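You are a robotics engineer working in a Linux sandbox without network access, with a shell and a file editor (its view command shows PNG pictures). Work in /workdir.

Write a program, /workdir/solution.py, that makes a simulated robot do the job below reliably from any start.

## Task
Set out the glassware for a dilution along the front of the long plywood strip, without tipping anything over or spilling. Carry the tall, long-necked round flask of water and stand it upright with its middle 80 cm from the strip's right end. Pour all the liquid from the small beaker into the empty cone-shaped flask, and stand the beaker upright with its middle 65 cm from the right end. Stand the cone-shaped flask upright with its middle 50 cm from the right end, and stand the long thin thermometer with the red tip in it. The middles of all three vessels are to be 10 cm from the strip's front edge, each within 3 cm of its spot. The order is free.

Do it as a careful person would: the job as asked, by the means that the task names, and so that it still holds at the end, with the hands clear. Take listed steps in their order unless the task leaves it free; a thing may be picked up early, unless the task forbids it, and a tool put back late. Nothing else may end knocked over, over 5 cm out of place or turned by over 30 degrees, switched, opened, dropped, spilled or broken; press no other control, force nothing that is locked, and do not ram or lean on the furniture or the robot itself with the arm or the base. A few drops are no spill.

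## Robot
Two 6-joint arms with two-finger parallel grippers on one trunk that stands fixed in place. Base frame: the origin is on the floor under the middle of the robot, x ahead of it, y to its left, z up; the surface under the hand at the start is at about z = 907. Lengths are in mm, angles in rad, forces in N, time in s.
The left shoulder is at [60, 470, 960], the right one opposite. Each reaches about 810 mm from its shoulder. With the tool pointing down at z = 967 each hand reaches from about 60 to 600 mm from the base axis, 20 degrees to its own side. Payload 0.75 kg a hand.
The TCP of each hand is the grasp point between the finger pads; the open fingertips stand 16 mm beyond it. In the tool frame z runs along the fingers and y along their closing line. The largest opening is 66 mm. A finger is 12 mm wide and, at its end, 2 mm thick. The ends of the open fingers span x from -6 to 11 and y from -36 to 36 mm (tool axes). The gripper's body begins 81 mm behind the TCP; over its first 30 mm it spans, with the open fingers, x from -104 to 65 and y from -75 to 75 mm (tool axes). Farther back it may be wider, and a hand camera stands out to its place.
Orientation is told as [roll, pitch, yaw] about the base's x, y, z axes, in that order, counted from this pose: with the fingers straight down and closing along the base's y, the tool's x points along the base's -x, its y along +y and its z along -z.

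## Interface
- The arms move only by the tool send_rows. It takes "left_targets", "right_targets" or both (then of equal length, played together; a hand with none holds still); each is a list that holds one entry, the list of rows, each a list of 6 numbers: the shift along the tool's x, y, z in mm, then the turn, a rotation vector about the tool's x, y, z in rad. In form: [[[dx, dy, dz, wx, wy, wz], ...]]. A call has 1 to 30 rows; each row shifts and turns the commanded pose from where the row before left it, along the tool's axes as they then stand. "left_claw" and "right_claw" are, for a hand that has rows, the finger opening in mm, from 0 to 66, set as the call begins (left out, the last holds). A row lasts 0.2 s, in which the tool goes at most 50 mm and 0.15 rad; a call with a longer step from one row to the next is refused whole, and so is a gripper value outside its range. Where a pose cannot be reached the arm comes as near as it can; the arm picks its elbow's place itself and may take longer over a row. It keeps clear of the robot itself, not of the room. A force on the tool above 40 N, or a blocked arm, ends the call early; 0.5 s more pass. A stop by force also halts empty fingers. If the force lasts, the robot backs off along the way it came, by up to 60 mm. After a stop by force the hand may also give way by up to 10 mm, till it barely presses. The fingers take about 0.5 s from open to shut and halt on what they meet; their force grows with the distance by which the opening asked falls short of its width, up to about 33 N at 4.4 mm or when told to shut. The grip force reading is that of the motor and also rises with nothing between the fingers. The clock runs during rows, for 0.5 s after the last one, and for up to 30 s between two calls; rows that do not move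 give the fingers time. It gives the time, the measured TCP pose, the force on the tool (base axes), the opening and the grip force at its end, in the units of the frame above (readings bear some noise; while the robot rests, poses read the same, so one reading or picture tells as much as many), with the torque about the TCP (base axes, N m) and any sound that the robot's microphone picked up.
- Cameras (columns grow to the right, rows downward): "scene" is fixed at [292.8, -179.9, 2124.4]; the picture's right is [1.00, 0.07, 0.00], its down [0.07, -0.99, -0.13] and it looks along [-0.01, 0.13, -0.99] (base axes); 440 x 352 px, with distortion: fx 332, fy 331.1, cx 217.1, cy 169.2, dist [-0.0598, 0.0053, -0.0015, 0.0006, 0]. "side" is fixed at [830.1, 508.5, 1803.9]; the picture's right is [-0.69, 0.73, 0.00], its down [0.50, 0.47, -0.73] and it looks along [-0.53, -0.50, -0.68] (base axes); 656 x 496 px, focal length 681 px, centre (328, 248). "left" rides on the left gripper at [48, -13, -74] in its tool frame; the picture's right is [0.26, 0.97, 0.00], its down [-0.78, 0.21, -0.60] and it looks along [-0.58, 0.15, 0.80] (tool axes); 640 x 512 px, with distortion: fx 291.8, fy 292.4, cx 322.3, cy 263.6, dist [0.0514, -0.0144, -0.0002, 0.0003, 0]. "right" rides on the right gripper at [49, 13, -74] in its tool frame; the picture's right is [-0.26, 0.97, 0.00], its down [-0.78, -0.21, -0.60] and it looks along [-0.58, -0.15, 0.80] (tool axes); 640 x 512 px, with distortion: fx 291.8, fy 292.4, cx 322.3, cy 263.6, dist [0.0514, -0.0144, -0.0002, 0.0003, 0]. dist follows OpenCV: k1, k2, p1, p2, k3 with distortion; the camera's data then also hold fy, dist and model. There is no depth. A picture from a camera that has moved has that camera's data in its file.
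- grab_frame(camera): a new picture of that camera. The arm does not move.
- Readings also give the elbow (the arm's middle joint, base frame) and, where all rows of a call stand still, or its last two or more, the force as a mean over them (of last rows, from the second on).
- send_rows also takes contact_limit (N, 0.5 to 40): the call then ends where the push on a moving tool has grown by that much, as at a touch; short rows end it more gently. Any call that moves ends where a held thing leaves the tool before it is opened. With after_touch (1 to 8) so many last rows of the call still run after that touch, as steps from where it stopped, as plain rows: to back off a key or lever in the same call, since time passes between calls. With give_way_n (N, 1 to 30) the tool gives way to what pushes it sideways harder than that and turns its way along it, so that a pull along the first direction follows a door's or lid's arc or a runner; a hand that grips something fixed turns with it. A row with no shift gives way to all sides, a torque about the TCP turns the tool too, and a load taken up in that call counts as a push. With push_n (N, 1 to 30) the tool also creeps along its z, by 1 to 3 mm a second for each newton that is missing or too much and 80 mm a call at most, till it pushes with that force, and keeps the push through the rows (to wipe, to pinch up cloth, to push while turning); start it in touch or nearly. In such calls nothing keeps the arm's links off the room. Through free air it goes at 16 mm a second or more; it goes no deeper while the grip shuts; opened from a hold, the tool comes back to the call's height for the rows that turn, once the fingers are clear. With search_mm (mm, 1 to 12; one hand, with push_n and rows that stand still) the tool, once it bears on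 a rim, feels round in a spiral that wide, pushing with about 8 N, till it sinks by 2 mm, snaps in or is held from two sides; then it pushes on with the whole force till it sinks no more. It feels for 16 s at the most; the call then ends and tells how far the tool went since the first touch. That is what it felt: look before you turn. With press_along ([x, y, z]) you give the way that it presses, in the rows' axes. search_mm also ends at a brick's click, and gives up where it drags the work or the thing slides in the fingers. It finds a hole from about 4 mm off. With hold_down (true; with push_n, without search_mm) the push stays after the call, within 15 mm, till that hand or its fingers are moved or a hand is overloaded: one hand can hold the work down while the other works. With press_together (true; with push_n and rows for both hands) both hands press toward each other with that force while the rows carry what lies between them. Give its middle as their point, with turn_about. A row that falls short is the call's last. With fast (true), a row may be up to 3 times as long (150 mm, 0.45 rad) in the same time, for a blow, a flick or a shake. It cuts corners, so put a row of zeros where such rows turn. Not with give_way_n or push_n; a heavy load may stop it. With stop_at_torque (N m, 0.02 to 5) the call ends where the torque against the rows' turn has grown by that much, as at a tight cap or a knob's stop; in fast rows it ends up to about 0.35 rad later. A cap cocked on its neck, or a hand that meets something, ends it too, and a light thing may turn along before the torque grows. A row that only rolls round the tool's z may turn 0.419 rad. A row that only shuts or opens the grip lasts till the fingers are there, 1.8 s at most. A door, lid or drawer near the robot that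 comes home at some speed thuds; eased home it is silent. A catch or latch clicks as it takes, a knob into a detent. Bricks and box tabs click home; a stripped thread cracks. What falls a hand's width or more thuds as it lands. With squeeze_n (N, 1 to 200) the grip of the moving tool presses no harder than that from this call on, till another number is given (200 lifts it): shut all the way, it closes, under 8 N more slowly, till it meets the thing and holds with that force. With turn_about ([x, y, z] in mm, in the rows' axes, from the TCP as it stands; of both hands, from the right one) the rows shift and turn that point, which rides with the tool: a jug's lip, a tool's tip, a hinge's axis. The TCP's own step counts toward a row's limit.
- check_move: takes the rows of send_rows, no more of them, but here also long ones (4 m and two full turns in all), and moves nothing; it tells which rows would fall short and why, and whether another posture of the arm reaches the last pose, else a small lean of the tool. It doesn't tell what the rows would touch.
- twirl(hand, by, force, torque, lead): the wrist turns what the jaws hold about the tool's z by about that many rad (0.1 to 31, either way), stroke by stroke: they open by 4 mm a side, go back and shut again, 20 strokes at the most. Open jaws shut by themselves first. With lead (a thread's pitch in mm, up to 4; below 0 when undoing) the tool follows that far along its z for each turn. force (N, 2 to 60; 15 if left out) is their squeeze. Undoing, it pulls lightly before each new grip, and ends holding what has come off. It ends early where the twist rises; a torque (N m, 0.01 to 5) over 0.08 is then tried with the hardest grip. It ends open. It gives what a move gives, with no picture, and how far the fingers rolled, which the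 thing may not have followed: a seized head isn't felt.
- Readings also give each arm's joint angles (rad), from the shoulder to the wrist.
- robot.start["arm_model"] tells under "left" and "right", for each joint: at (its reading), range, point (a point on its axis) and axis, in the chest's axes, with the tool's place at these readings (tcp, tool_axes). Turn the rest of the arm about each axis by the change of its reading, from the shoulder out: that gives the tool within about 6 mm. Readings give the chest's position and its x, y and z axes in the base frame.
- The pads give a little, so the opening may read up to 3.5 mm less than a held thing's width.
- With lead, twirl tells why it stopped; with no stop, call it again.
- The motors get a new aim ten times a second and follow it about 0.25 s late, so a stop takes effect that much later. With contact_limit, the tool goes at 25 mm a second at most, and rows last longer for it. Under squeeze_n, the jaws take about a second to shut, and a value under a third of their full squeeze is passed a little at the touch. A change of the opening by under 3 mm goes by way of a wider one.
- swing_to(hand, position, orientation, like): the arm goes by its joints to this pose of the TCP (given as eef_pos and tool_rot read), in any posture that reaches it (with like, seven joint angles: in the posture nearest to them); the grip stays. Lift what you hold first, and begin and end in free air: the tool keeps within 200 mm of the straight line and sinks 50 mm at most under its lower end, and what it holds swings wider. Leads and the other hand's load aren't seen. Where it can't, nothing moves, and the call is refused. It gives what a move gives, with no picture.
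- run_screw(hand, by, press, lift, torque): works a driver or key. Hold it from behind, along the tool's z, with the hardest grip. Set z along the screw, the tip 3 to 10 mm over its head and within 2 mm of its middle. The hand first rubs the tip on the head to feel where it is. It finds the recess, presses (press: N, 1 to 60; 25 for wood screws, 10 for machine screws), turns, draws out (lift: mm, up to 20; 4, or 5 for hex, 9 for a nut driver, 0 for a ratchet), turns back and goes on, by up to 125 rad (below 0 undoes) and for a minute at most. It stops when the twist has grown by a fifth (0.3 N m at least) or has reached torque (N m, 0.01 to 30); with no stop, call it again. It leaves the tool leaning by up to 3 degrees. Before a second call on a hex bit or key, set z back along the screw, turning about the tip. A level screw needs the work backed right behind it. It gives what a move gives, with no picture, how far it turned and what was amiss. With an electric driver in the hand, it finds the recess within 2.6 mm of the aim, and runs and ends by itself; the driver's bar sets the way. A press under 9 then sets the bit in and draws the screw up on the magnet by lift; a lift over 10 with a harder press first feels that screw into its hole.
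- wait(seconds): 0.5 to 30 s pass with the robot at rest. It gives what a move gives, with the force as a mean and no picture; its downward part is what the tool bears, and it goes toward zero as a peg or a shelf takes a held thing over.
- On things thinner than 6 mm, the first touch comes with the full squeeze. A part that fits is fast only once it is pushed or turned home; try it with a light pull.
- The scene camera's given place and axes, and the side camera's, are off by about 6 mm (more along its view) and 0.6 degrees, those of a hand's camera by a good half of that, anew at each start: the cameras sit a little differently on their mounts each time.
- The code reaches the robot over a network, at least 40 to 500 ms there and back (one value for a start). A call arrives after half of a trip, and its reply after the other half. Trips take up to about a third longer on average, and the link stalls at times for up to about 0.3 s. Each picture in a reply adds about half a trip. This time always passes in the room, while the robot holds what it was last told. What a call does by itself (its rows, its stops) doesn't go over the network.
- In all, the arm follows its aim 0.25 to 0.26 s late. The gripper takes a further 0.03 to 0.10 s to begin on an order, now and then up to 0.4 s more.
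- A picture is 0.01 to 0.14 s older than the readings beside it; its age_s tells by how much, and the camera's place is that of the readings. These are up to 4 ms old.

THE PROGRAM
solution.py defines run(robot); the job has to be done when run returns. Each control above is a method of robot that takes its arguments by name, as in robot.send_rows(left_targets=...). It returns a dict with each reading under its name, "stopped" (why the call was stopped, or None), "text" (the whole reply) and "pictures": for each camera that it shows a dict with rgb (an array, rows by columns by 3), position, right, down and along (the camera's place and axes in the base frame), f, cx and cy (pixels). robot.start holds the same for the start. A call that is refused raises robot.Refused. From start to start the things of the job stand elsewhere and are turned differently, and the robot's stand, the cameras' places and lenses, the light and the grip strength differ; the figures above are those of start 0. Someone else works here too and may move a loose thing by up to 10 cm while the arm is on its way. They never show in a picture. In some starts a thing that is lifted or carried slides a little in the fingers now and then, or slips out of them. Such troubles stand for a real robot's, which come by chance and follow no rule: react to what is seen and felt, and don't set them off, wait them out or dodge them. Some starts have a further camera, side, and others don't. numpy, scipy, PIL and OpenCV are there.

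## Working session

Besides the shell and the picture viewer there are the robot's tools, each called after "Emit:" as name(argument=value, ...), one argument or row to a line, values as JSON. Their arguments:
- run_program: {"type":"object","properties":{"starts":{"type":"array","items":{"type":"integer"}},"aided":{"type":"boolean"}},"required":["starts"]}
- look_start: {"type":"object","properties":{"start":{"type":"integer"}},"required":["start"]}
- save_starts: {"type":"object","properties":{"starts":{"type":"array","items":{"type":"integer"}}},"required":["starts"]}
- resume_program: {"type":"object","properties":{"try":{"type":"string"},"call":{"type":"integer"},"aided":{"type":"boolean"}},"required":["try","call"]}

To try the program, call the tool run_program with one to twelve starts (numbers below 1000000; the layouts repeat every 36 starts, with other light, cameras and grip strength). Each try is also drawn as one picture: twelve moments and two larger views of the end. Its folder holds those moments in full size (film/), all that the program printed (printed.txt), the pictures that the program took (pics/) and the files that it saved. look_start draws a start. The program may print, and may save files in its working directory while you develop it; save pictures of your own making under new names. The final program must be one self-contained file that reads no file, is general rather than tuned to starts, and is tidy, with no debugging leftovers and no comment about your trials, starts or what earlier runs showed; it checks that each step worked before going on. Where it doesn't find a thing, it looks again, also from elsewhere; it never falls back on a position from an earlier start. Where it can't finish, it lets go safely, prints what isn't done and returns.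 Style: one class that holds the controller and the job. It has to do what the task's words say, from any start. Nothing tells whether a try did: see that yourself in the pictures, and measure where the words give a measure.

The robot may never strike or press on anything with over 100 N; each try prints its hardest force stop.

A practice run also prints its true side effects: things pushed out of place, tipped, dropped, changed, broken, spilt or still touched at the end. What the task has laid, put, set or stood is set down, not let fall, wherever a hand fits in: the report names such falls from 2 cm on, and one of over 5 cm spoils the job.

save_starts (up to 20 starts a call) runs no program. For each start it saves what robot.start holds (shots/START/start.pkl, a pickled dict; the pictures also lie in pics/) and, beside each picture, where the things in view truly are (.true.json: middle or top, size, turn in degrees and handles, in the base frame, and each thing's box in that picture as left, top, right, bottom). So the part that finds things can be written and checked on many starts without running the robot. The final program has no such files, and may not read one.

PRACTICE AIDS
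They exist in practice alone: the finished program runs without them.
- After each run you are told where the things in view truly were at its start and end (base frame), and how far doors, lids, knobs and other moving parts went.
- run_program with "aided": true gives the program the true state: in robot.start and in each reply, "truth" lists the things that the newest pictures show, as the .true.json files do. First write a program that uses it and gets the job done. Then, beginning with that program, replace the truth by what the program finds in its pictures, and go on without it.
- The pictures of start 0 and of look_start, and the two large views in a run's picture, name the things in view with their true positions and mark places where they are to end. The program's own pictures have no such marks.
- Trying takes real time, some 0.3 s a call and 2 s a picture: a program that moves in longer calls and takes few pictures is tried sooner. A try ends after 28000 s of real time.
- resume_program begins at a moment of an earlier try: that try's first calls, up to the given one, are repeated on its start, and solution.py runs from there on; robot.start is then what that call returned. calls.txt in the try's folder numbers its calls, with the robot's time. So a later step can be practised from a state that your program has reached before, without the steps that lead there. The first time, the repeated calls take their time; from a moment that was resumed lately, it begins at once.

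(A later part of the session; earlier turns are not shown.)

View /workdir/tmp/a.png

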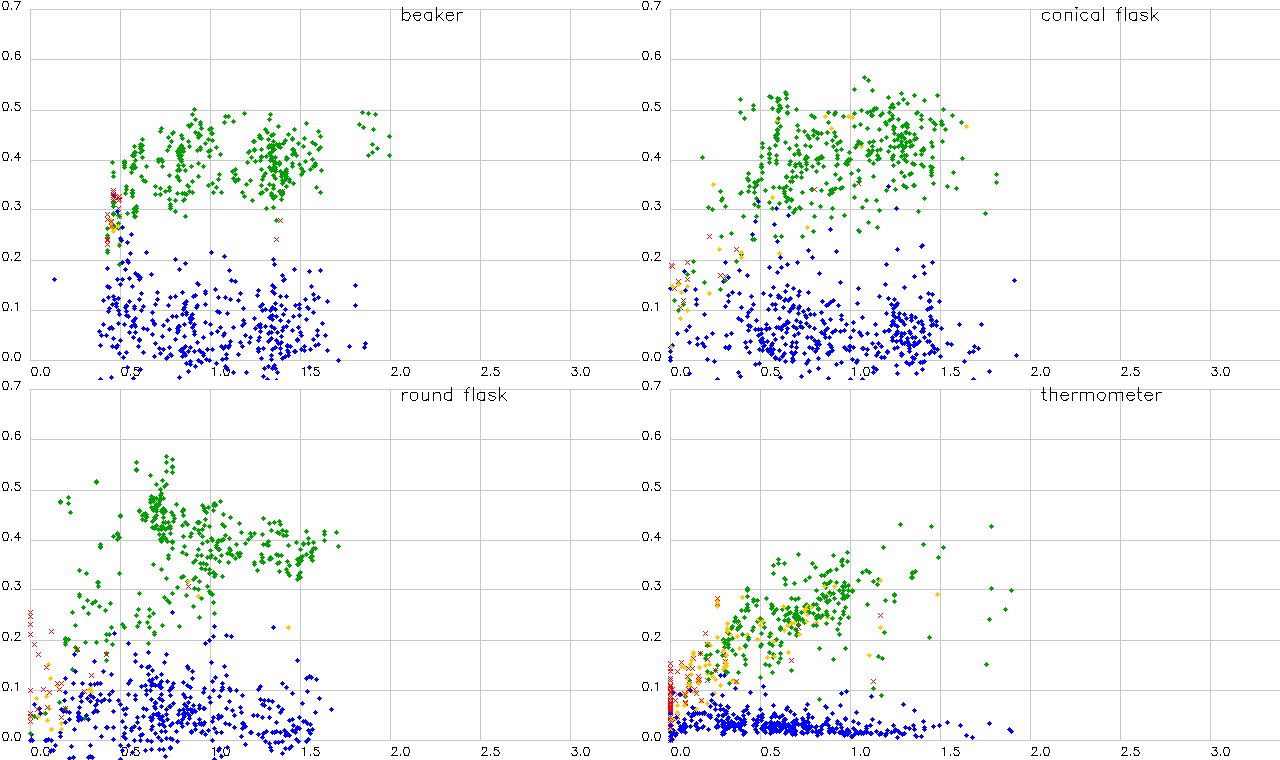

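```bash
cd /workdir && ls && cat build.sh sub.py && wc -l src/* && cat src/a_head.py src/b_geom.py
```

```text
b1.py
b1p.py
b2.py
b3.py
ba.py
ba2.py
build.sh
dump.py
fit.py
fit2.py
fitlib.py
lib.py
mkset.py
mont.py
off.py
pick_survey.py
pics
pours.py
prof.py
runs
servo.py
servo2.py
sets
shots
show.py
slides.py
solution.py
src
start0
sub.py
t1.py
t10.py
t11.py
t12.py
t13.py
t14.py
t15.py
t2.py
t3.py
t4.py
t5.py
t6.py
t7.py
t8.py
t9.py
tmp
#!/bin/bash
# usage: build.sh [devfile]
cd /workdir
if [ -n "$1" ]; then cat src/[a-z]_*.py src/dev_rec.py src/$1 > solution.py; else cat src/[a-z]_*.py src/final_run.py > solution.py; fi
def sub(f,*pairs):
    f='/workdir/src/'+f;s=open(f).read()
    for a,b in pairs:
        assert a in s,(f,a)
        s=s.replace(a,b)
    open(f,'w').write(s)
   87 src/a_head.py
  108 src/b_geom.py
  148 src/c_arm.py
  144 src/d_calib.py
   26 src/dev1.py
   79 src/dev2.py
   77 src/dev3.py
   16 src/dev4.py
   45 src/dev_rec.py
  202 src/e_see.py
  127 src/f_watch.py
    4 src/final_run.py
  253 src/g_plan.py
  214 src/h_job.py
 1530 total
"""Sets out the glassware for a dilution along the front of the plywood strip.

The arms first look over the bench. Those pictures calibrate joints and cameras and show where
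the strip and the glassware are. Then the job is planned and done step by step, with a new look
before each grasp and after each release. Lengths are in mm, angles in rad, poses are 4 x 4
matrices in the base frame.
"""
import itertools
from types import SimpleNamespace

import cv2
import numpy as np
from scipy.spatial.transform import Rotation

DEG = np.pi / 180
UP = np.array([0.0, 0.0, 1.0])
HANDS = ("left", "right")
SIDE = {"left": -1, "right": 1}
OTHER = {"left": "right", "right": "left"}

# Arm: axis and link of each joint, and how far the soft joints stay behind their command.
JOINT_AXES = (2, 1, 1, 2, 1, 2)
LINKS = np.array([[0, 0, 0], [59.55, 0, 300], [0, 0, 200], [0, 0, 100], [0, 0, 70], [0, 0, 129.7]])
LINK_WEIGHTS = np.array([0, 7.8, 3.1, 4.0, 1.1, 6.9])
SAG_PER_NM = np.array([0, 3.3, 1.6, 10, 6, 0]) * 1e-3
DEAD_BAND = np.array([2.3, 9.7, 5.3, 2.2, 2.3, 2.0]) * 1e-3
DEAD_BAND_PER_SAG = 0.45
OPEN, SQUEEZE = 66.0, 30.0

# Postures of the right arm, high over the bench; the left arm takes their mirror image.
REST = (0.0, -0.3, 1.3, 0.0, 1.95, 0.0)
SURVEY = (REST, (0.1, 0.4, 0.75, 1.1, 2.05, -1.0), (0.9, 0.2, 0.95, -0.8, 2.0, -1.8),
          (0.9, 0.0, 1.05, 0.0, 2.0, 0.9), (0.8, -0.3, 1.4, -0.2, 1.2, 2.7),
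          (0.1, 0.3, 0.7, 0.4, 1.7, 2.2), (0.3, -0.4, 1.4, 0.5, 1.6, 2.1))
# The change of posture that raises a hand.
RAISE = np.array([0, -0.5, -0.5, 0, 0, 0])
# Places from which a free hand watches: ahead of its shoulder, inward of it, and over the table.
POSTS = np.array([(270, 0, 350), (170, 170, 350), (430, 30, 310)])
HAND_CAMERA = np.array([48, 0, -74])

# Things. outline and rings: (height, radius). inset: how far inside the outline the glass shows its
# edge. plain: the support in pictures that it takes to find the thing at a new place; at its old place
# DOUBT less will do. grip, width: where the fingers take it, and what they then read. dips: how steeply they may
# point, in degrees. spot: its distance from the strip's right end when the job is done.
ROUND, BEAKER, CONE, ROD = "round flask", "beaker", "conical flask", "thermometer"
VESSELS = (CONE, BEAKER, ROUND)
THINGS = {
    CONE: SimpleNamespace(
        outline=np.array([(0, 36), (3, 40.5), (8, 42), (14, 41), (103, 17), (140, 17), (145, 19.5)]),
        rings=((144, 17.5), (0.5, 30.7)), inset=1.3, plain=0.28, grip=122.0, width=34.0,
        dips=(45, 55, 35, 10), spot=500.0),
    BEAKER: SimpleNamespace(
        outline=np.array([(0, 24.5), (4, 25.3), (67, 25.3), (72, 27.3)]),
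        rings=((72, 26.8), (0.5, 24.3)), inset=0.1, plain=0.27, grip=28.0, width=49.0,
        dips=(40, 48), spot=650.0),
    ROUND: SimpleNamespace(
        outline=np.array([(0, 20), (8, 28), (18, 33.5), (28, 36), (38, 36), (48, 33), (58, 28.5),
                          (70, 21), (82, 13.5), (95, 10.3), (205, 10.3), (210, 12)]),
        rings=((209.5, 10.8), (33, 35.5)), inset=1.7, plain=0.23, grip=172.0, width=21.0,
        dips=(45, 55, 35, 20), spot=800.0),
    ROD: SimpleNamespace(outline=np.array([(0, 3.7), (300, 3.7)]), rings=(), inset=1.0, plain=0.2,
                         grip=200.0, width=9.5),
}
DOUBT = 0.08
FROM_FRONT, STRIP_DEPTH = 100.0, 290.0
# Along the thermometer: the middle of the red tip and of the yellow collar.
MARKS = (7.5, 280.0)

# Boxes around the gripper's rail and cameras, wrist, forearm and upper arm: the frame of the arm
# that each rides on, and two corners.
ARM_BOXES = ((6, (-32, -76, -140), (32, 76, -75)), (6, (-106, -31, -140), (66, 31, -60)),
             (6, (-45, -45, -225), (45, 45, -140)), (2, (-35, -35, 0), (35, 35, 300)),
             (1, (-30, -40, 0), (85, 40, 330)))
# Sections of a finger: place along the tool's z, half width, thickness.
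FINGER = np.array([(16, 6.5, 3), (0, 11, 11), (-12, 14, 17), (-24, 17, 23), (-36, 21, 30),
                   (-48, 24, 36), (-75, 26, 40)])
MARGINS = (30.0, 18.0, 8.0)
LIFT, HOVER = 18.0, 260.0

# Pouring: the beaker's tilt, and its lip's place past the middle of the flask's mouth and over it.
POUR = np.array([(0, -65, 30), (30, -28, 27), (48, -6, 25), (60, -2, 19), (75, -2.5, 14), (90, -2.5, 10),
                 (115, 0, 10)]) * [DEG, 1, 1]
TILTS = np.linspace(0, POUR[-1, 0], 31)
POUR_PACE = 6.5

# How often the same setback may come, and how many stages the job may take, before it gives up.
PATIENCE, STAGES = 6, 60


def frame(rotation=np.eye(3), position=(0, 0, 0)):
    rotation, position = np.asarray(rotation, float), np.asarray(position, float)
    pose = np.zeros(np.broadcast_shapes(rotation.shape[:-2], position.shape[:-1]) + (4, 4))
    pose[..., :3, :3], pose[..., :3, 3], pose[..., 3, 3] = rotation, position, 1
    return pose


def turn(vector):
    return Rotation.from_rotvec(vector).as_matrix()


def turn_of(pose):
    return Rotation.from_matrix(pose[..., :3, :3]).as_rotvec()


def about(vector, point):
    """The motion that turns by a rotation vector about a point."""
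    rotation = turn(vector)
    return frame(rotation, point - rotation @ point)


def shifted(pose, shift):
    return frame(pose[..., :3, :3], pose[..., :3, 3] + shift)


def carry(pose, points):
    """Points given in a pose's frame (or in many poses' frames), told in the frame above."""
    return points @ np.swapaxes(pose[..., :3, :3], -1, -2) + pose[..., None, :3, 3]


def norm(vectors):
    return np.linalg.norm(vectors, axis=-1)


def unit(vectors):
    return vectors / (norm(vectors)[..., None] + 1e-12)


def heading(yaw):
    return np.stack([np.cos(yaw), np.sin(yaw), np.zeros_like(yaw)], -1)


def attitude(yaw, dip, roll=0.0):
    """Tool axes with the fingers along a yaw, dipped below level and rolled about themselves."""
    return Rotation.from_euler("ZYZ", [yaw, np.pi / 2 + dip, roll]).as_matrix()


def line(*poses):
    """Poses in short steps along straight lines through the given ones."""
    steps = [poses[0][None]]
    for a, b in zip(poses, poses[1:]):
        shift, twist = b[:3, 3] - a[:3, 3], turn_of(b @ np.linalg.inv(a))
        share = np.linspace(0, 1, int(max(norm(shift) / 12, norm(twist) / 0.07)) + 2)[1:, None]
        steps.append(frame(turn(share * twist) @ a[:3, :3], a[:3, 3] + share * shift))
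    return np.concatenate(steps)


def joint_line(*postures):
    steps = [np.array(postures[:1])]
    for a, b in zip(postures, postures[1:]):
        steps.append(np.linspace(a, b, int(np.abs(b - a).max() / 0.04) + 2)[1:])
    return np.concatenate(steps)


def sample(image, pixels):
    """Values of an image at pixel positions; zero outside of it."""
    flat = pixels.reshape(-1, 2).astype(np.float32)
    rows = np.resize(flat, (len(flat) // 512 + 1, 512, 2))
    values = cv2.remap(image, rows, None, cv2.INTER_LINEAR).reshape((-1,) + image.shape[2:])
    return values[:len(flat)].reshape(pixels.shape[:-1] + image.shape[2:])


def grid(*axes):
    return np.stack(np.meshgrid(*axes, indexing="ij"), -1)


def blurred(image, sigma):
    return cv2.GaussianBlur(image, (0, 0), max(sigma, 0.3))


class Setback(Exception):
    """A step did not work out; the job looks again and goes on from what it finds."""


class Job:
    def __init__(self, robot):
        self.robot = robot
        self.reading = robot.start
        model, chest = robot.start["arm_model"], np.array(robot.start["chest position"])
        self.shoulder = {h: chest + model[h]["point"][1] for h in HANDS}
        self.limits = np.delete(model["right"]["range"], 2, 0) + [0.11, -0.11]
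        self.table = 907.0
        # Errors of each arm: base turn and shift, joint offsets, camera mount turn and shift.
        self.errors = {h: np.zeros(18) for h in HANDS}
        self.aim = {h: self.joints(h) - self.sag(h, self.joints(h)) for h in HANDS}
        self.sense = {h: np.zeros(6) for h in HANDS}
        self.trim = {h: np.zeros(6) for h in HANDS}
        self.cameras = tuple(robot.start["pictures"])
        self.views, self.matches = [], []
        # Poses of the things, with z from foot to top, and the spots at which the vessels end.
        self.place, self.goal = {}, {}
        self.strip = None
        self.margin = MARGINS[0]
        self.lost = set(THINGS)
        self.held = None
        self.poured = self.inserted = False
```

```bash
cd /workdir && cat src/h_job.py
```

```text
    # ------------------------------------------------------------------ handling

    def lower(self, hand, pose):
        """Goes down to a pose and on, until the table holds the tool up."""
        trim = self.trim[hand]
        self.move(hand, shifted(pose, 2 * UP), pace=8)
        for depth in (2, 6, 10, 14):
            self.trim[hand], before = trim, self.tool(hand)[2, 3]
            self.move(hand, shifted(pose, -depth * UP), pace=8)
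            if before - self.tool(hand)[2, 3] < 2 < self.tool(hand)[2, 3] - pose[2, 3] + depth:
                self.trim[hand] = trim
                self.drive({hand: self.joints(hand)})
                return
        raise Setback("the table is not felt")

    def withdraw(self):
        """Takes both empty hands out from among the glassware, to where they watch it."""
        for hand in HANDS:
            if self.opening(hand) < OPEN - 5:
                self.fingers(hand, OPEN)
            tool = self.tool(hand)
            if tool[2, 3] < self.table + HOVER - 20:
                ways = (self.way_out(hand, tool, 100 if self.inserted and tool[2, 2] > -0.5 else 50),
                        self.way_out(hand, tool, 30), [self.raised(hand, tool, HOVER)])
                paths = [self.postures(hand, line(tool, *way)[1:], self.joints(hand)) for way in ways]
                paths.append(joint_line(self.joints(hand), self.joints(hand) + 0.5 * RAISE))
                self.drive({hand: next(path for path in paths if path is not None)}, 18)
        if self.goal:
            self.drive({hand: self.watch(hand, self.goal[BEAKER] + 60 * UP) for hand in HANDS})

    def take(self, held):
        """Goes to a thing, looking again at each stage, grips it and lifts it a little."""
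        hand, name, idle = held.hand, held.name, [OTHER[held.hand]]
        self.trace("STEP", name, hand, self.margin, held.pours)
        self.drive({hand: self.transit(hand, held.hover), idle[0]: self.watch(idle[0], self.middle(name))})
        self.check(self.cameras, idle)
        near, hover = self.way_out(hand, held.grasp)
        legs = int(norm((hover - near)[:3, 3]) / 110) + 1
        for left in range(legs - 1, -1, -1):
            self.move(hand, shifted(near, left / legs * (hover - near)[:3, 3]), within=0 if left else 3.5)
            self.check(HANDS, idle, name)
        grasp = self.place[name] @ np.linalg.inv(held.hold)
        if name == ROD:
            self.lower(hand, grasp)
        else:
            self.move(hand, grasp, pace=12, within=2.5)
        self.check(HANDS, idle)
        width = self.fingers(hand, 0, rows=5, squeeze_n=SQUEEZE)
        if abs(width - THINGS[name].width) > 4:
            raise Setback(f"the fingers missed the {name}")
        hold = np.linalg.inv(self.tool(hand)) @ self.place[name]
        axis, across = unit(hold[:3, 2] * [1, 0, 1]), np.array([0, 1, 0])
        held.hold = frame(np.c_[np.cross(across, axis), across, axis], hold[:3, 3] * [1, 0, 1])
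        self.held = held
        self.move(hand, shifted(self.tool(hand), LIFT * UP), pace=8)
        if name != ROD:
            self.check_hold(self.check(HANDS, idle))

    def bring(self, path, lookout, target=None):
        """Carries the held thing along a path, with looks on the way and at the end."""
        hand, idle = self.held.hand, OTHER[self.held.hand]
        length = np.cumsum(norm(np.diff(self.tool(hand, path)[:, :3, 3], axis=0)))
        legs = min(int(length[-1] / 130) + 1, 3)
        watching = {idle: self.transit(idle, lookout)}
        for leg in np.split(path, np.searchsorted(length, length[-1] * np.arange(1, legs) / legs) + 1):
            self.drive({hand: leg, **watching}, 20)
            views, watching = self.check(self.cameras, [idle], target), {}
            if self.check_hold(views) > (15 if self.held.name == ROD else 3):
                raise Setback(f"the {self.held.name} has slid in the fingers")
        return views

    def planned(self, options):
        """The held thing's next path. If there is none, it is to go back where it was taken."""
        held = self.held
        found = self.first(options, held, self.joints(held.hand))
        if found is None:
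            held.pours, held.spot = False, held.origin[:3, 3]
            raise Setback(f"there is no free way for the {held.name}")
        return found

    def set_down(self):
        """Carries the held vessel to its spot, feels it onto the table and lets go."""
        held = self.held
        path = self.planned(self.placings)
        self.bring(path, self.lookouts(OTHER[held.hand], held.spot + 60 * UP)[0])
        self.lower(held.hand, shifted(self.tool(held.hand, path[-1]), -LIFT * UP))
        self.let_go()

    def lay_down(self):
        """Lays the thermometer back where it was taken."""
        held = self.held
        self.drive({held.hand: joint_line(self.joints(held.hand), self.joints(held.hand) + 0.1 * RAISE,
                                          held.hover)}, 20)
        self.move(held.hand, self.way_out(held.hand, held.grasp)[0])
        self.lower(held.hand, held.grasp)
        self.let_go()

    def let_go(self):
        held, self.held = self.held, None
        pose = self.tool(held.hand) @ held.hold
        self.place[held.name] = pose if held.name == ROD else frame(position=[*pose[:2, 3], self.table])
        self.fingers(held.hand, THINGS[held.name].width + 8, rows=2)
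        self.fingers(held.hand, OPEN, rows=1)

    def pour(self):
        """Brings the beaker to the conical flask, empties it, and checks that it is empty."""
        held = self.held
        hand, idle = held.hand, OTHER[held.hand]
        there, tip = self.planned(self.pourings)
        views = self.bring(there, self.lookouts(idle, self.middle(CONE))[0], CONE)
        full, mouth = self.tint(views[self.cameras.index(hand)]), self.place[CONE][:3, 3]
        dry = np.searchsorted(TILTS, 48 * DEG)
        try:
            self.drive({hand: tip[:dry]}, 16)
            if self.check_hold(self.check(self.cameras, [idle], CONE)) > 3:
                raise Setback("the beaker has slid in the fingers")
            poses = shifted(self.tool(hand, tip[dry:]), self.place[CONE][:3, 3] - mouth)
            self.move(hand, poses[0], pace=6, within=2.5)
            self.drive({hand: self.reach(hand, poses[1:])}, POUR_PACE)
            self.reading = self.robot.wait(seconds=1.5)
        finally:
            self.drive({hand: tip[norm(tip - self.joints(hand)).argmin()::-1]}, 20)
        left = self.tint(self.look(hand))
        self.trace("tint", full, left)
        if left > max(0.62, full - 0.15):
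            raise Setback("there is still liquid in the beaker")
        self.poured, held.pours = True, False

    def insert(self):
        """Stands the thermometer in the conical flask, guided by the other hand's camera."""
        held = self.held
        hand, idle = held.hand, OTHER[held.hand]
        path = self.planned(self.insertions)
        over = self.tool(hand, path[-1])
        sideways = max(self.lookouts(idle, over[:3, 3] - 180 * UP), key=lambda q: abs(
            unit((self.tool(idle, q) - over)[:3, 3]) @ over[:3, 1]))
        self.drive({hand: path, idle: self.transit(idle, sideways)}, 22)
        self.check_hold(self.check(self.cameras, [idle], CONE))

        def upright(height):
            pose = self.tool(hand) @ held.hold
            axes = Rotation.align_vectors([UP], [pose[:3, 2]])[0].as_matrix() @ pose[:3, :3]
            return frame(axes, self.place[CONE][:3, 3] + height * UP) @ np.linalg.inv(held.hold)

        try:
            for height in (14, -25):
                self.move(hand, upright(self.height(CONE) + height), pace=10, within=2.5)
                if self.check_hold(self.check(self.cameras, [idle], CONE)) > 6:
                    raise Setback("the thermometer has slid in the fingers")
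            self.move(hand, upright(5), pace=12, within=3)
        except Setback:
            if self.is_holding():
                self.move(hand, shifted(self.tool(hand), (over - self.tool(hand))[2, 3] * UP), pace=12)
            raise
        self.let_go()
        self.inserted = True

    # ------------------------------------------------------------------ the job

    def take_stock(self):
        """Makes sure of where everything is while both hands are withdrawn."""
        for name in self.lost.intersection(self.place):
            self.has_moved(name, [], HANDS)
        if self.lost:
            self.survey()
            self.withdraw()
        views = self.check(self.cameras, HANDS)
        if self.inserted and not self.rod_stands(views):
            self.inserted = False
            self.lost.add(ROD)
            raise Setback("the thermometer is not in the flask")

    def deliver(self, back):
        """Goes on with the held thing, or takes it back to where it was."""
        held = self.held
        if back:
            held.pours, held.spot = False, held.origin[:3, 3]
        if not self.is_holding():
            self.let_go()
            self.lost.add(held.name)
        elif held.pours:
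            self.pour()
        elif held.name != ROD:
            self.set_down()
        elif held.spot is None:
            self.insert()
        else:
            self.lay_down()

    def run(self):
        setbacks = 0
        for attempt in range(4 * PATIENCE):
            giving_up = setbacks >= PATIENCE or attempt >= 3 * PATIENCE
            try:
                if self.held:
                    self.deliver(back=giving_up or self.lost)
                    continue
                self.withdraw()
                if not giving_up:
                    self.take_stock()
                if giving_up or not self.undone():
                    break
                self.take(self.choose_step())
            except (Setback, self.robot.Refused) as setback:
                print(f"Setback: {setback}")
                self.trace("SETBACK", setback)
                setbacks += 1
        if not self.poured:
            print("Not done: the beaker is not emptied into the conical flask.")
        for name in self.undone():
            print(f"Not done: the {name} does not stand where it should.")
        if not self.undone():
            print("The glassware is set out.")
```

```bash
cd /workdir && cat src/c_arm.py src/f_watch.py
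```

```text
    # ------------------------------------------------------------------ kinematics

    def joints(self, hand):
        """Joint readings, counted the same way round for both arms."""
        return self.mirrored(hand, np.delete(self.reading[hand + "_joint angles"], 2))

    @staticmethod
    def mirrored(hand, posture):
        return np.array(posture) * [SIDE[hand], 1, 1, SIDE[hand], 1, SIDE[hand]]

    def chain(self, hand, q):
        """Frames of the six joints and of the tool of an arm without errors."""
        q = np.asarray(q)
        rotation, position, frames = np.eye(3), self.shoulder[hand], []
        for j, (axis, link) in enumerate(zip(JOINT_AXES, LINKS)):
            rotation = rotation @ turn(q[..., j, None] * np.eye(3)[axis])
            frames.append(frame(rotation, position))
            position = position + rotation @ link
        return np.array(frames + [frame(rotation, position)])

    def base_error(self, hand):
        return shifted(about(self.errors[hand][:3], self.shoulder[hand]), self.errors[hand][3:6])

    def true_chain(self, hand, q):
        return self.base_error(hand) @ self.chain(hand, q + self.errors[hand][6:12])

    def tool(self, hand, q=None):
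        """Where the tool truly is, now or at the given joint readings."""
        return self.true_chain(hand, self.joints(hand) if q is None else q)[-1]

    def postures(self, hand, poses, like=None):
        """Joint readings that lead the tool smoothly through poses, or None if there are none."""
        poses = np.linalg.inv(self.base_error(hand)) @ poses.reshape(-1, 4, 4)
        wrist = poses[:, :3, 3] - LINKS[4:, 2].sum() * poses[:, :3, 2] - self.shoulder[hand]
        upper, fore, crook = norm(LINKS[1]), LINKS[2:4, 2].sum(), np.arctan2(*LINKS[1, ::2])
        reach, radius = norm(wrist), norm(wrist[:, :2])
        if reach.max() > 0.985 * (upper + fore) or radius.min() < 90 or reach.min() < 170:
            return None
        bend = np.arccos((reach ** 2 - upper ** 2 - fore ** 2) / (2 * upper * fore))
        lean = (np.arctan2(radius, wrist[:, 2])
                - np.arctan2(fore * np.sin(bend), upper + fore * np.cos(bend)))
        waist = np.arctan2(wrist[:, 1], wrist[:, 0])
        forearm = Rotation.from_euler("ZY", np.c_[waist, lean + bend]).as_matrix()
        r = np.swapaxes(forearm, 1, 2) @ poses[:, :3, :3]
        q = np.c_[waist, lean - crook, bend + crook, np.arctan2(r[:, 1, 2], r[:, 0, 2]),
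                  np.arccos(np.clip(r[:, 2, 2], -1, 1)), np.arctan2(r[:, 2, 1], -r[:, 2, 0])]
        flipped = q * [1, 1, 1, 1, -1, 1] - np.pi * np.sign(q) * [0, 0, 0, 1, 0, 1]
        if like is not None and norm(flipped[0] - like) < norm(q[0] - like):
            q = flipped
        q = q - self.errors[hand][6:12]
        within = (q > self.limits[:, 0]).all() and (q < self.limits[:, 1]).all()
        smooth = np.abs(np.diff(q, axis=0)).max(initial=0) < 0.5 and np.abs(q[:, 4]).min() > 0.15
        return q if within and smooth else None

    # ------------------------------------------------------------------ motion

    def sag(self, hand, q):
        """How far the arm's own weight pulls each joint off its command."""
        frames = self.chain(hand, q)
        points = frames[..., :3, 3]
        centres = (points[:-1] + points[1:]) / 2
        torques = [sum(LINK_WEIGHTS[k] * np.cross(UP, centres[k] - points[j]) for k in range(j, 6))
                   * frames[j, ..., :3, axis] for j, axis in enumerate(JOINT_AXES)]
        return np.sum(torques, -1).T / 1000 * SAG_PER_NM

    def progress(self, hand, path, pace):
        """Rows that it takes to each point of a path, at a pace in mm a row."""
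        poses = self.chain(hand, path)[-1]
        steps = np.linalg.inv(poses[:-1]) @ poses[1:]
        size = np.max([norm(steps[:, :3, 3]), 280 * norm(turn_of(steps)),
                       160 * np.abs(np.diff(path, axis=0)).max(1)], 0)
        return np.r_[0, np.cumsum(size / pace + 1e-6)]

    def aims(self, hand, wanted):
        """Commands, ahead by friction and sag, that make the joints pass the wanted readings."""
        senses = []
        for step in np.diff(wanted, axis=0):
            self.sense[hand] = np.clip(self.sense[hand] + step / 1e-3, -1, 1)
            senses.append(self.sense[hand])
        sag = self.sag(hand, wanted[1:])
        friction = (DEAD_BAND + DEAD_BAND_PER_SAG * np.abs(sag)) * senses
        return wanted[1:] - sag + friction - self.trim[hand]

    def send(self, aims, **options):
        """Plays joint commands as rows; rows that would be too long are split."""
        aims = {h: np.vstack([self.aim[h], a]) for h, a in aims.items()}
        while True:
            poses = {h: self.chain(h, a)[-1] for h, a in aims.items()}
            steps = {h: np.linalg.inv(p[:-1]) @ p[1:] for h, p in poses.items()}
            rows = {h: np.c_[s[:, :3, 3], turn_of(s)].round(6) for h, s in steps.items()}
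            long = np.flatnonzero(np.any([(norm(r[:, :3]) > 49) | (norm(r[:, 3:]) > 0.147)
                                          for r in rows.values()], 0))
            if not len(long):
                break
            aims = {h: np.insert(a, long + 1, (a[long] + a[long + 1]) / 2, 0)
                    for h, a in aims.items()}
        count = len(next(iter(rows.values())))
        for part in np.array_split(np.arange(count), -(-count // 30)):
            targets = {h + "_targets": [r[part].tolist()] for h, r in rows.items()}
            self.reading = self.robot.send_rows(**targets, **options)
            for hand in aims:
                self.aim[hand] = aims[hand][part[-1] + 1]
            trouble = self.reading["stopped"] or next(
                (key for key in self.reading if "out of reach" in key), None)
            if trouble:
                for hand in aims:
                    self.aim[hand], self.trim[hand] = self.joints(hand), np.zeros(6)
                raise Setback(f"a move ended early: {trouble}")

    def drive(self, paths, pace=32.0):
        """Moves one arm or both along paths of joint readings, starting and ending gently."""
        paths = {h: np.vstack([self.joints(h), p]) for h, p in paths.items()}
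        progress = {h: self.progress(h, p, pace) for h, p in paths.items()}
        count = int(np.ceil(max(p[-1] for p in progress.values()))) + 2
        speed = np.minimum(np.minimum(np.arange(1, count + 1), np.arange(count, 0, -1)), 3)
        share = np.r_[0, np.cumsum(speed)] / speed.sum()
        aims = {}
        for hand, path in paths.items():
            wanted = [np.interp(share * progress[hand][-1], progress[hand], j) for j in path.T]
            aims[hand] = self.aims(hand, np.transpose(wanted))
        self.send(aims)
        for hand, path in paths.items():
            self.trim[hand] = np.clip(self.trim[hand] + 0.6 * (self.joints(hand) - path[-1]),
                                      -0.04, 0.04)

    def reach(self, hand, poses):
        """The joints' path from where they are through some poses."""
        path = self.postures(hand, poses, self.joints(hand))
        if path is None or np.abs(path[0] - self.joints(hand)).max() > 0.5:
            raise Setback("a pose is out of reach")
        return path

    def move(self, hand, *poses, pace=20.0, within=None):
        """Moves the tool along straight lines and, if asked, corrects where it came to rest."""
        path = self.reach(hand, line(self.tool(hand), *poses)[1:])
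        self.drive({hand: path}, pace)
        for _ in range(3 if within else 0):
            if norm((self.tool(hand) - poses[-1])[:3, 3]) < within:
                break
            self.drive({hand: path[-1:]}, 4.0)

    def fingers(self, hand, opening, rows=4, **options):
        self.send({hand: [self.aim[hand]] * rows}, **{hand + "_claw": float(opening)}, **options)
        return self.opening(hand)

    def opening(self, hand):
        return self.reading[hand + "_grip_width"]

    # ------------------------------------------------------------------ keeping watch

    def standing(self):
        """The things whose place on the strip is known."""
        held = self.held.name if self.held else None
        return [name for name in THINGS if name not in self.lost and name != held]

    def middle(self, name):
        return (self.place[name] @ [0, 0, self.height(name) / 2, 1])[:3]

    def apart(self, name, a, b):
        """How far an end of a thing moves between two poses."""
        return norm(carry(a - b, np.outer((0, self.height(name)), UP))).max()

    def survey(self):
        """Looks over the bench from many postures and searches all of it for what is missing."""
        views = [self.look(camera) for camera in self.cameras]
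        for posture in SURVEY:
            self.drive({h: self.transit(h, self.mirrored(h, posture) + 0.3 * self.inserted * RAISE)
                        for h in HANDS})
            self.reading = self.robot.wait(seconds=0.5)
            views += [self.look(hand) for hand in HANDS]
        if not self.views:
            for view in views:
                self.remember(view)
            self.calibrate(np.r_[np.geomspace(0.2, 0.003, 14), [0.003] * 3])
        if self.strip is None:
            self.find_strip(views)
        missing = [name for name in THINGS if name in self.lost and not self.find(views, name)]
        if missing:
            raise Setback("not to be seen: " + ", ".join(missing))

    def lookouts(self, hand, point):
        """Postures in which a free hand is out of the way and its camera looks at a point."""
        found = []
        for post in POSTS:
            eye = np.r_[self.shoulder[hand][:2], self.table] + post * [1, SIDE[hand], 1]
            x, y, z = point - eye
            yaw = SIDE[hand] * np.clip(np.arctan2(SIDE[hand] * y + 30, x), 0, 2.1)
            axes = attitude(yaw, np.clip(np.arctan2(-z, np.hypot(x, y)) + 0.45, 0.5, np.pi / 2))
            q = self.postures(hand, frame(axes, eye - axes @ HAND_CAMERA))
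            if q is not None and self.gaps(hand, q, [OTHER[hand]]).min() > 70:
                found.append(q[0])
        return found or [np.array(REST)]

    def watch(self, hand, point):
        """The path of a free hand to its usual lookout on a point."""
        return self.transit(hand, self.lookouts(hand, point)[0])

    def check(self, cameras, free, *targets):
        """Makes sure that the things are still where they were, and returns the new views.

        Whatever seems to have moved is looked at again, by the free hands from other places.
        The targets' places are refined.
        """
        views, doubted = [self.look(camera) for camera in cameras], []
        for name in self.standing():
            pose, plain = self.place[name], THINGS[name].plain
            seen = self.support(views, name, pose[None], 2)[1][0]
            if (name == ROD and self.inserted) or seen < (0.3 if name in targets else 0.55):
                continue
            near, here = self.refit(views, name, pose, 3)
            far, there = self.refit(views, name, pose, 108)
            self.trace("check", name, cameras, (near - pose)[:2, 3], here, (far - pose)[:2, 3], there)
            if here + DOUBT < max(plain, there):
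                doubted.append(name)
            elif name in targets:
                self.place[name] = shifted(near, np.clip((pose - near)[:3, 3] / 2, -1.5, 1.5))
        moved = [name for name in doubted if self.has_moved(name, views, free)]
        if moved:
            raise Setback("not where it was: " + ", ".join(moved))
        return views

    def look_around(self, point, free):
        """Views of a point from the fixed cameras and from other places of the free hands."""
        back, views = {hand: self.joints(hand) for hand in free}, []
        for postures in list(zip(*(self.lookouts(hand, point) for hand in free)))[1::-1]:
            self.drive({hand: self.transit(hand, q) for hand, q in zip(free, postures)})
            views += [self.look(hand) for hand in free]
        views += [self.look(camera) for camera in self.cameras if camera not in HANDS]
        self.drive({hand: self.transit(hand, q) for hand, q in back.items()})
        return views

    def has_moved(self, name, views, free):
        """Looks for a thing from more places, around where it last was."""
        before, views = self.place[name], views + self.look_around(self.middle(name), free)
        self.lost.add(name)
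        found = self.find(views, name, 300 if name == ROD else 160)
        return not found or self.apart(name, before, self.place[name]) > 10

    def check_hold(self, views):
        """Measures how the held thing sits in the fingers, and tells how far it has slid."""
        held, name = self.held, self.held.name
        if not self.is_holding():
            raise Setback(f"the {name} has left the fingers")
        tool = self.tool(held.hand)
        pose = tool @ held.hold
        axes = frame(pose[:3, :3], tool[:3, 3])
        _, here = self.fit(views, name, pose, 1.5, (1, 1, 1), axes=axes)
        slid, there = self.fit(views, name, pose, 3, (0, 3, 45 if name == ROD else 27),
                               (0, self.height(name) / 4, 0), axes)
        slid, best = self.fit(views, name, slid, 3, (3, 0, 3), (3 * (name == ROUND), 3, 0), axes)
        self.trace("hold", name, (np.linalg.inv(pose) @ slid)[:3, 3].round(), (turn_of(np.linalg.inv(pose) @ slid) / DEG).round(), here, there, best)
        if best < THINGS[name].plain - DOUBT or (name in (CONE, ROUND) and there < 1.22 * here):
            return 0.0
        held.hold = np.linalg.inv(tool) @ slid
        return self.apart(name, slid, pose)

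    def is_holding(self):
        return abs(self.opening(self.held.hand) - THINGS[self.held.name].width) < 5.5

    def tint(self, view):
        """How strongly the lower part of the held beaker is coloured."""
        inside = grid((-12, 0, 12), (-12, 0, 12), np.arange(4, 26, 3)).reshape(-1, 3)
        pixels = self.project(view, carry(self.tool(self.held.hand) @ self.held.hold, inside))
        return np.percentile(np.ptp(np.log(sample(view.rgb, pixels) + 40.0), axis=1), 70)

    def rod_stands(self, views):
        """Whether the thermometer's tip shows on the conical flask's floor and its collar over it."""
        marks = []
        for hue, reach in enumerate((27, 48)):
            across = np.arange(-reach, reach + 1, 3)
            points = grid(across, across, MARKS[hue] + np.arange(-3, 7, 3)).reshape(-1, 3)
            marks.append(self.marked(views, hue, carry(self.place[CONE], points), 3).max())
        self.trace("stands", *marks)
        return np.prod(marks) > 0.32
```

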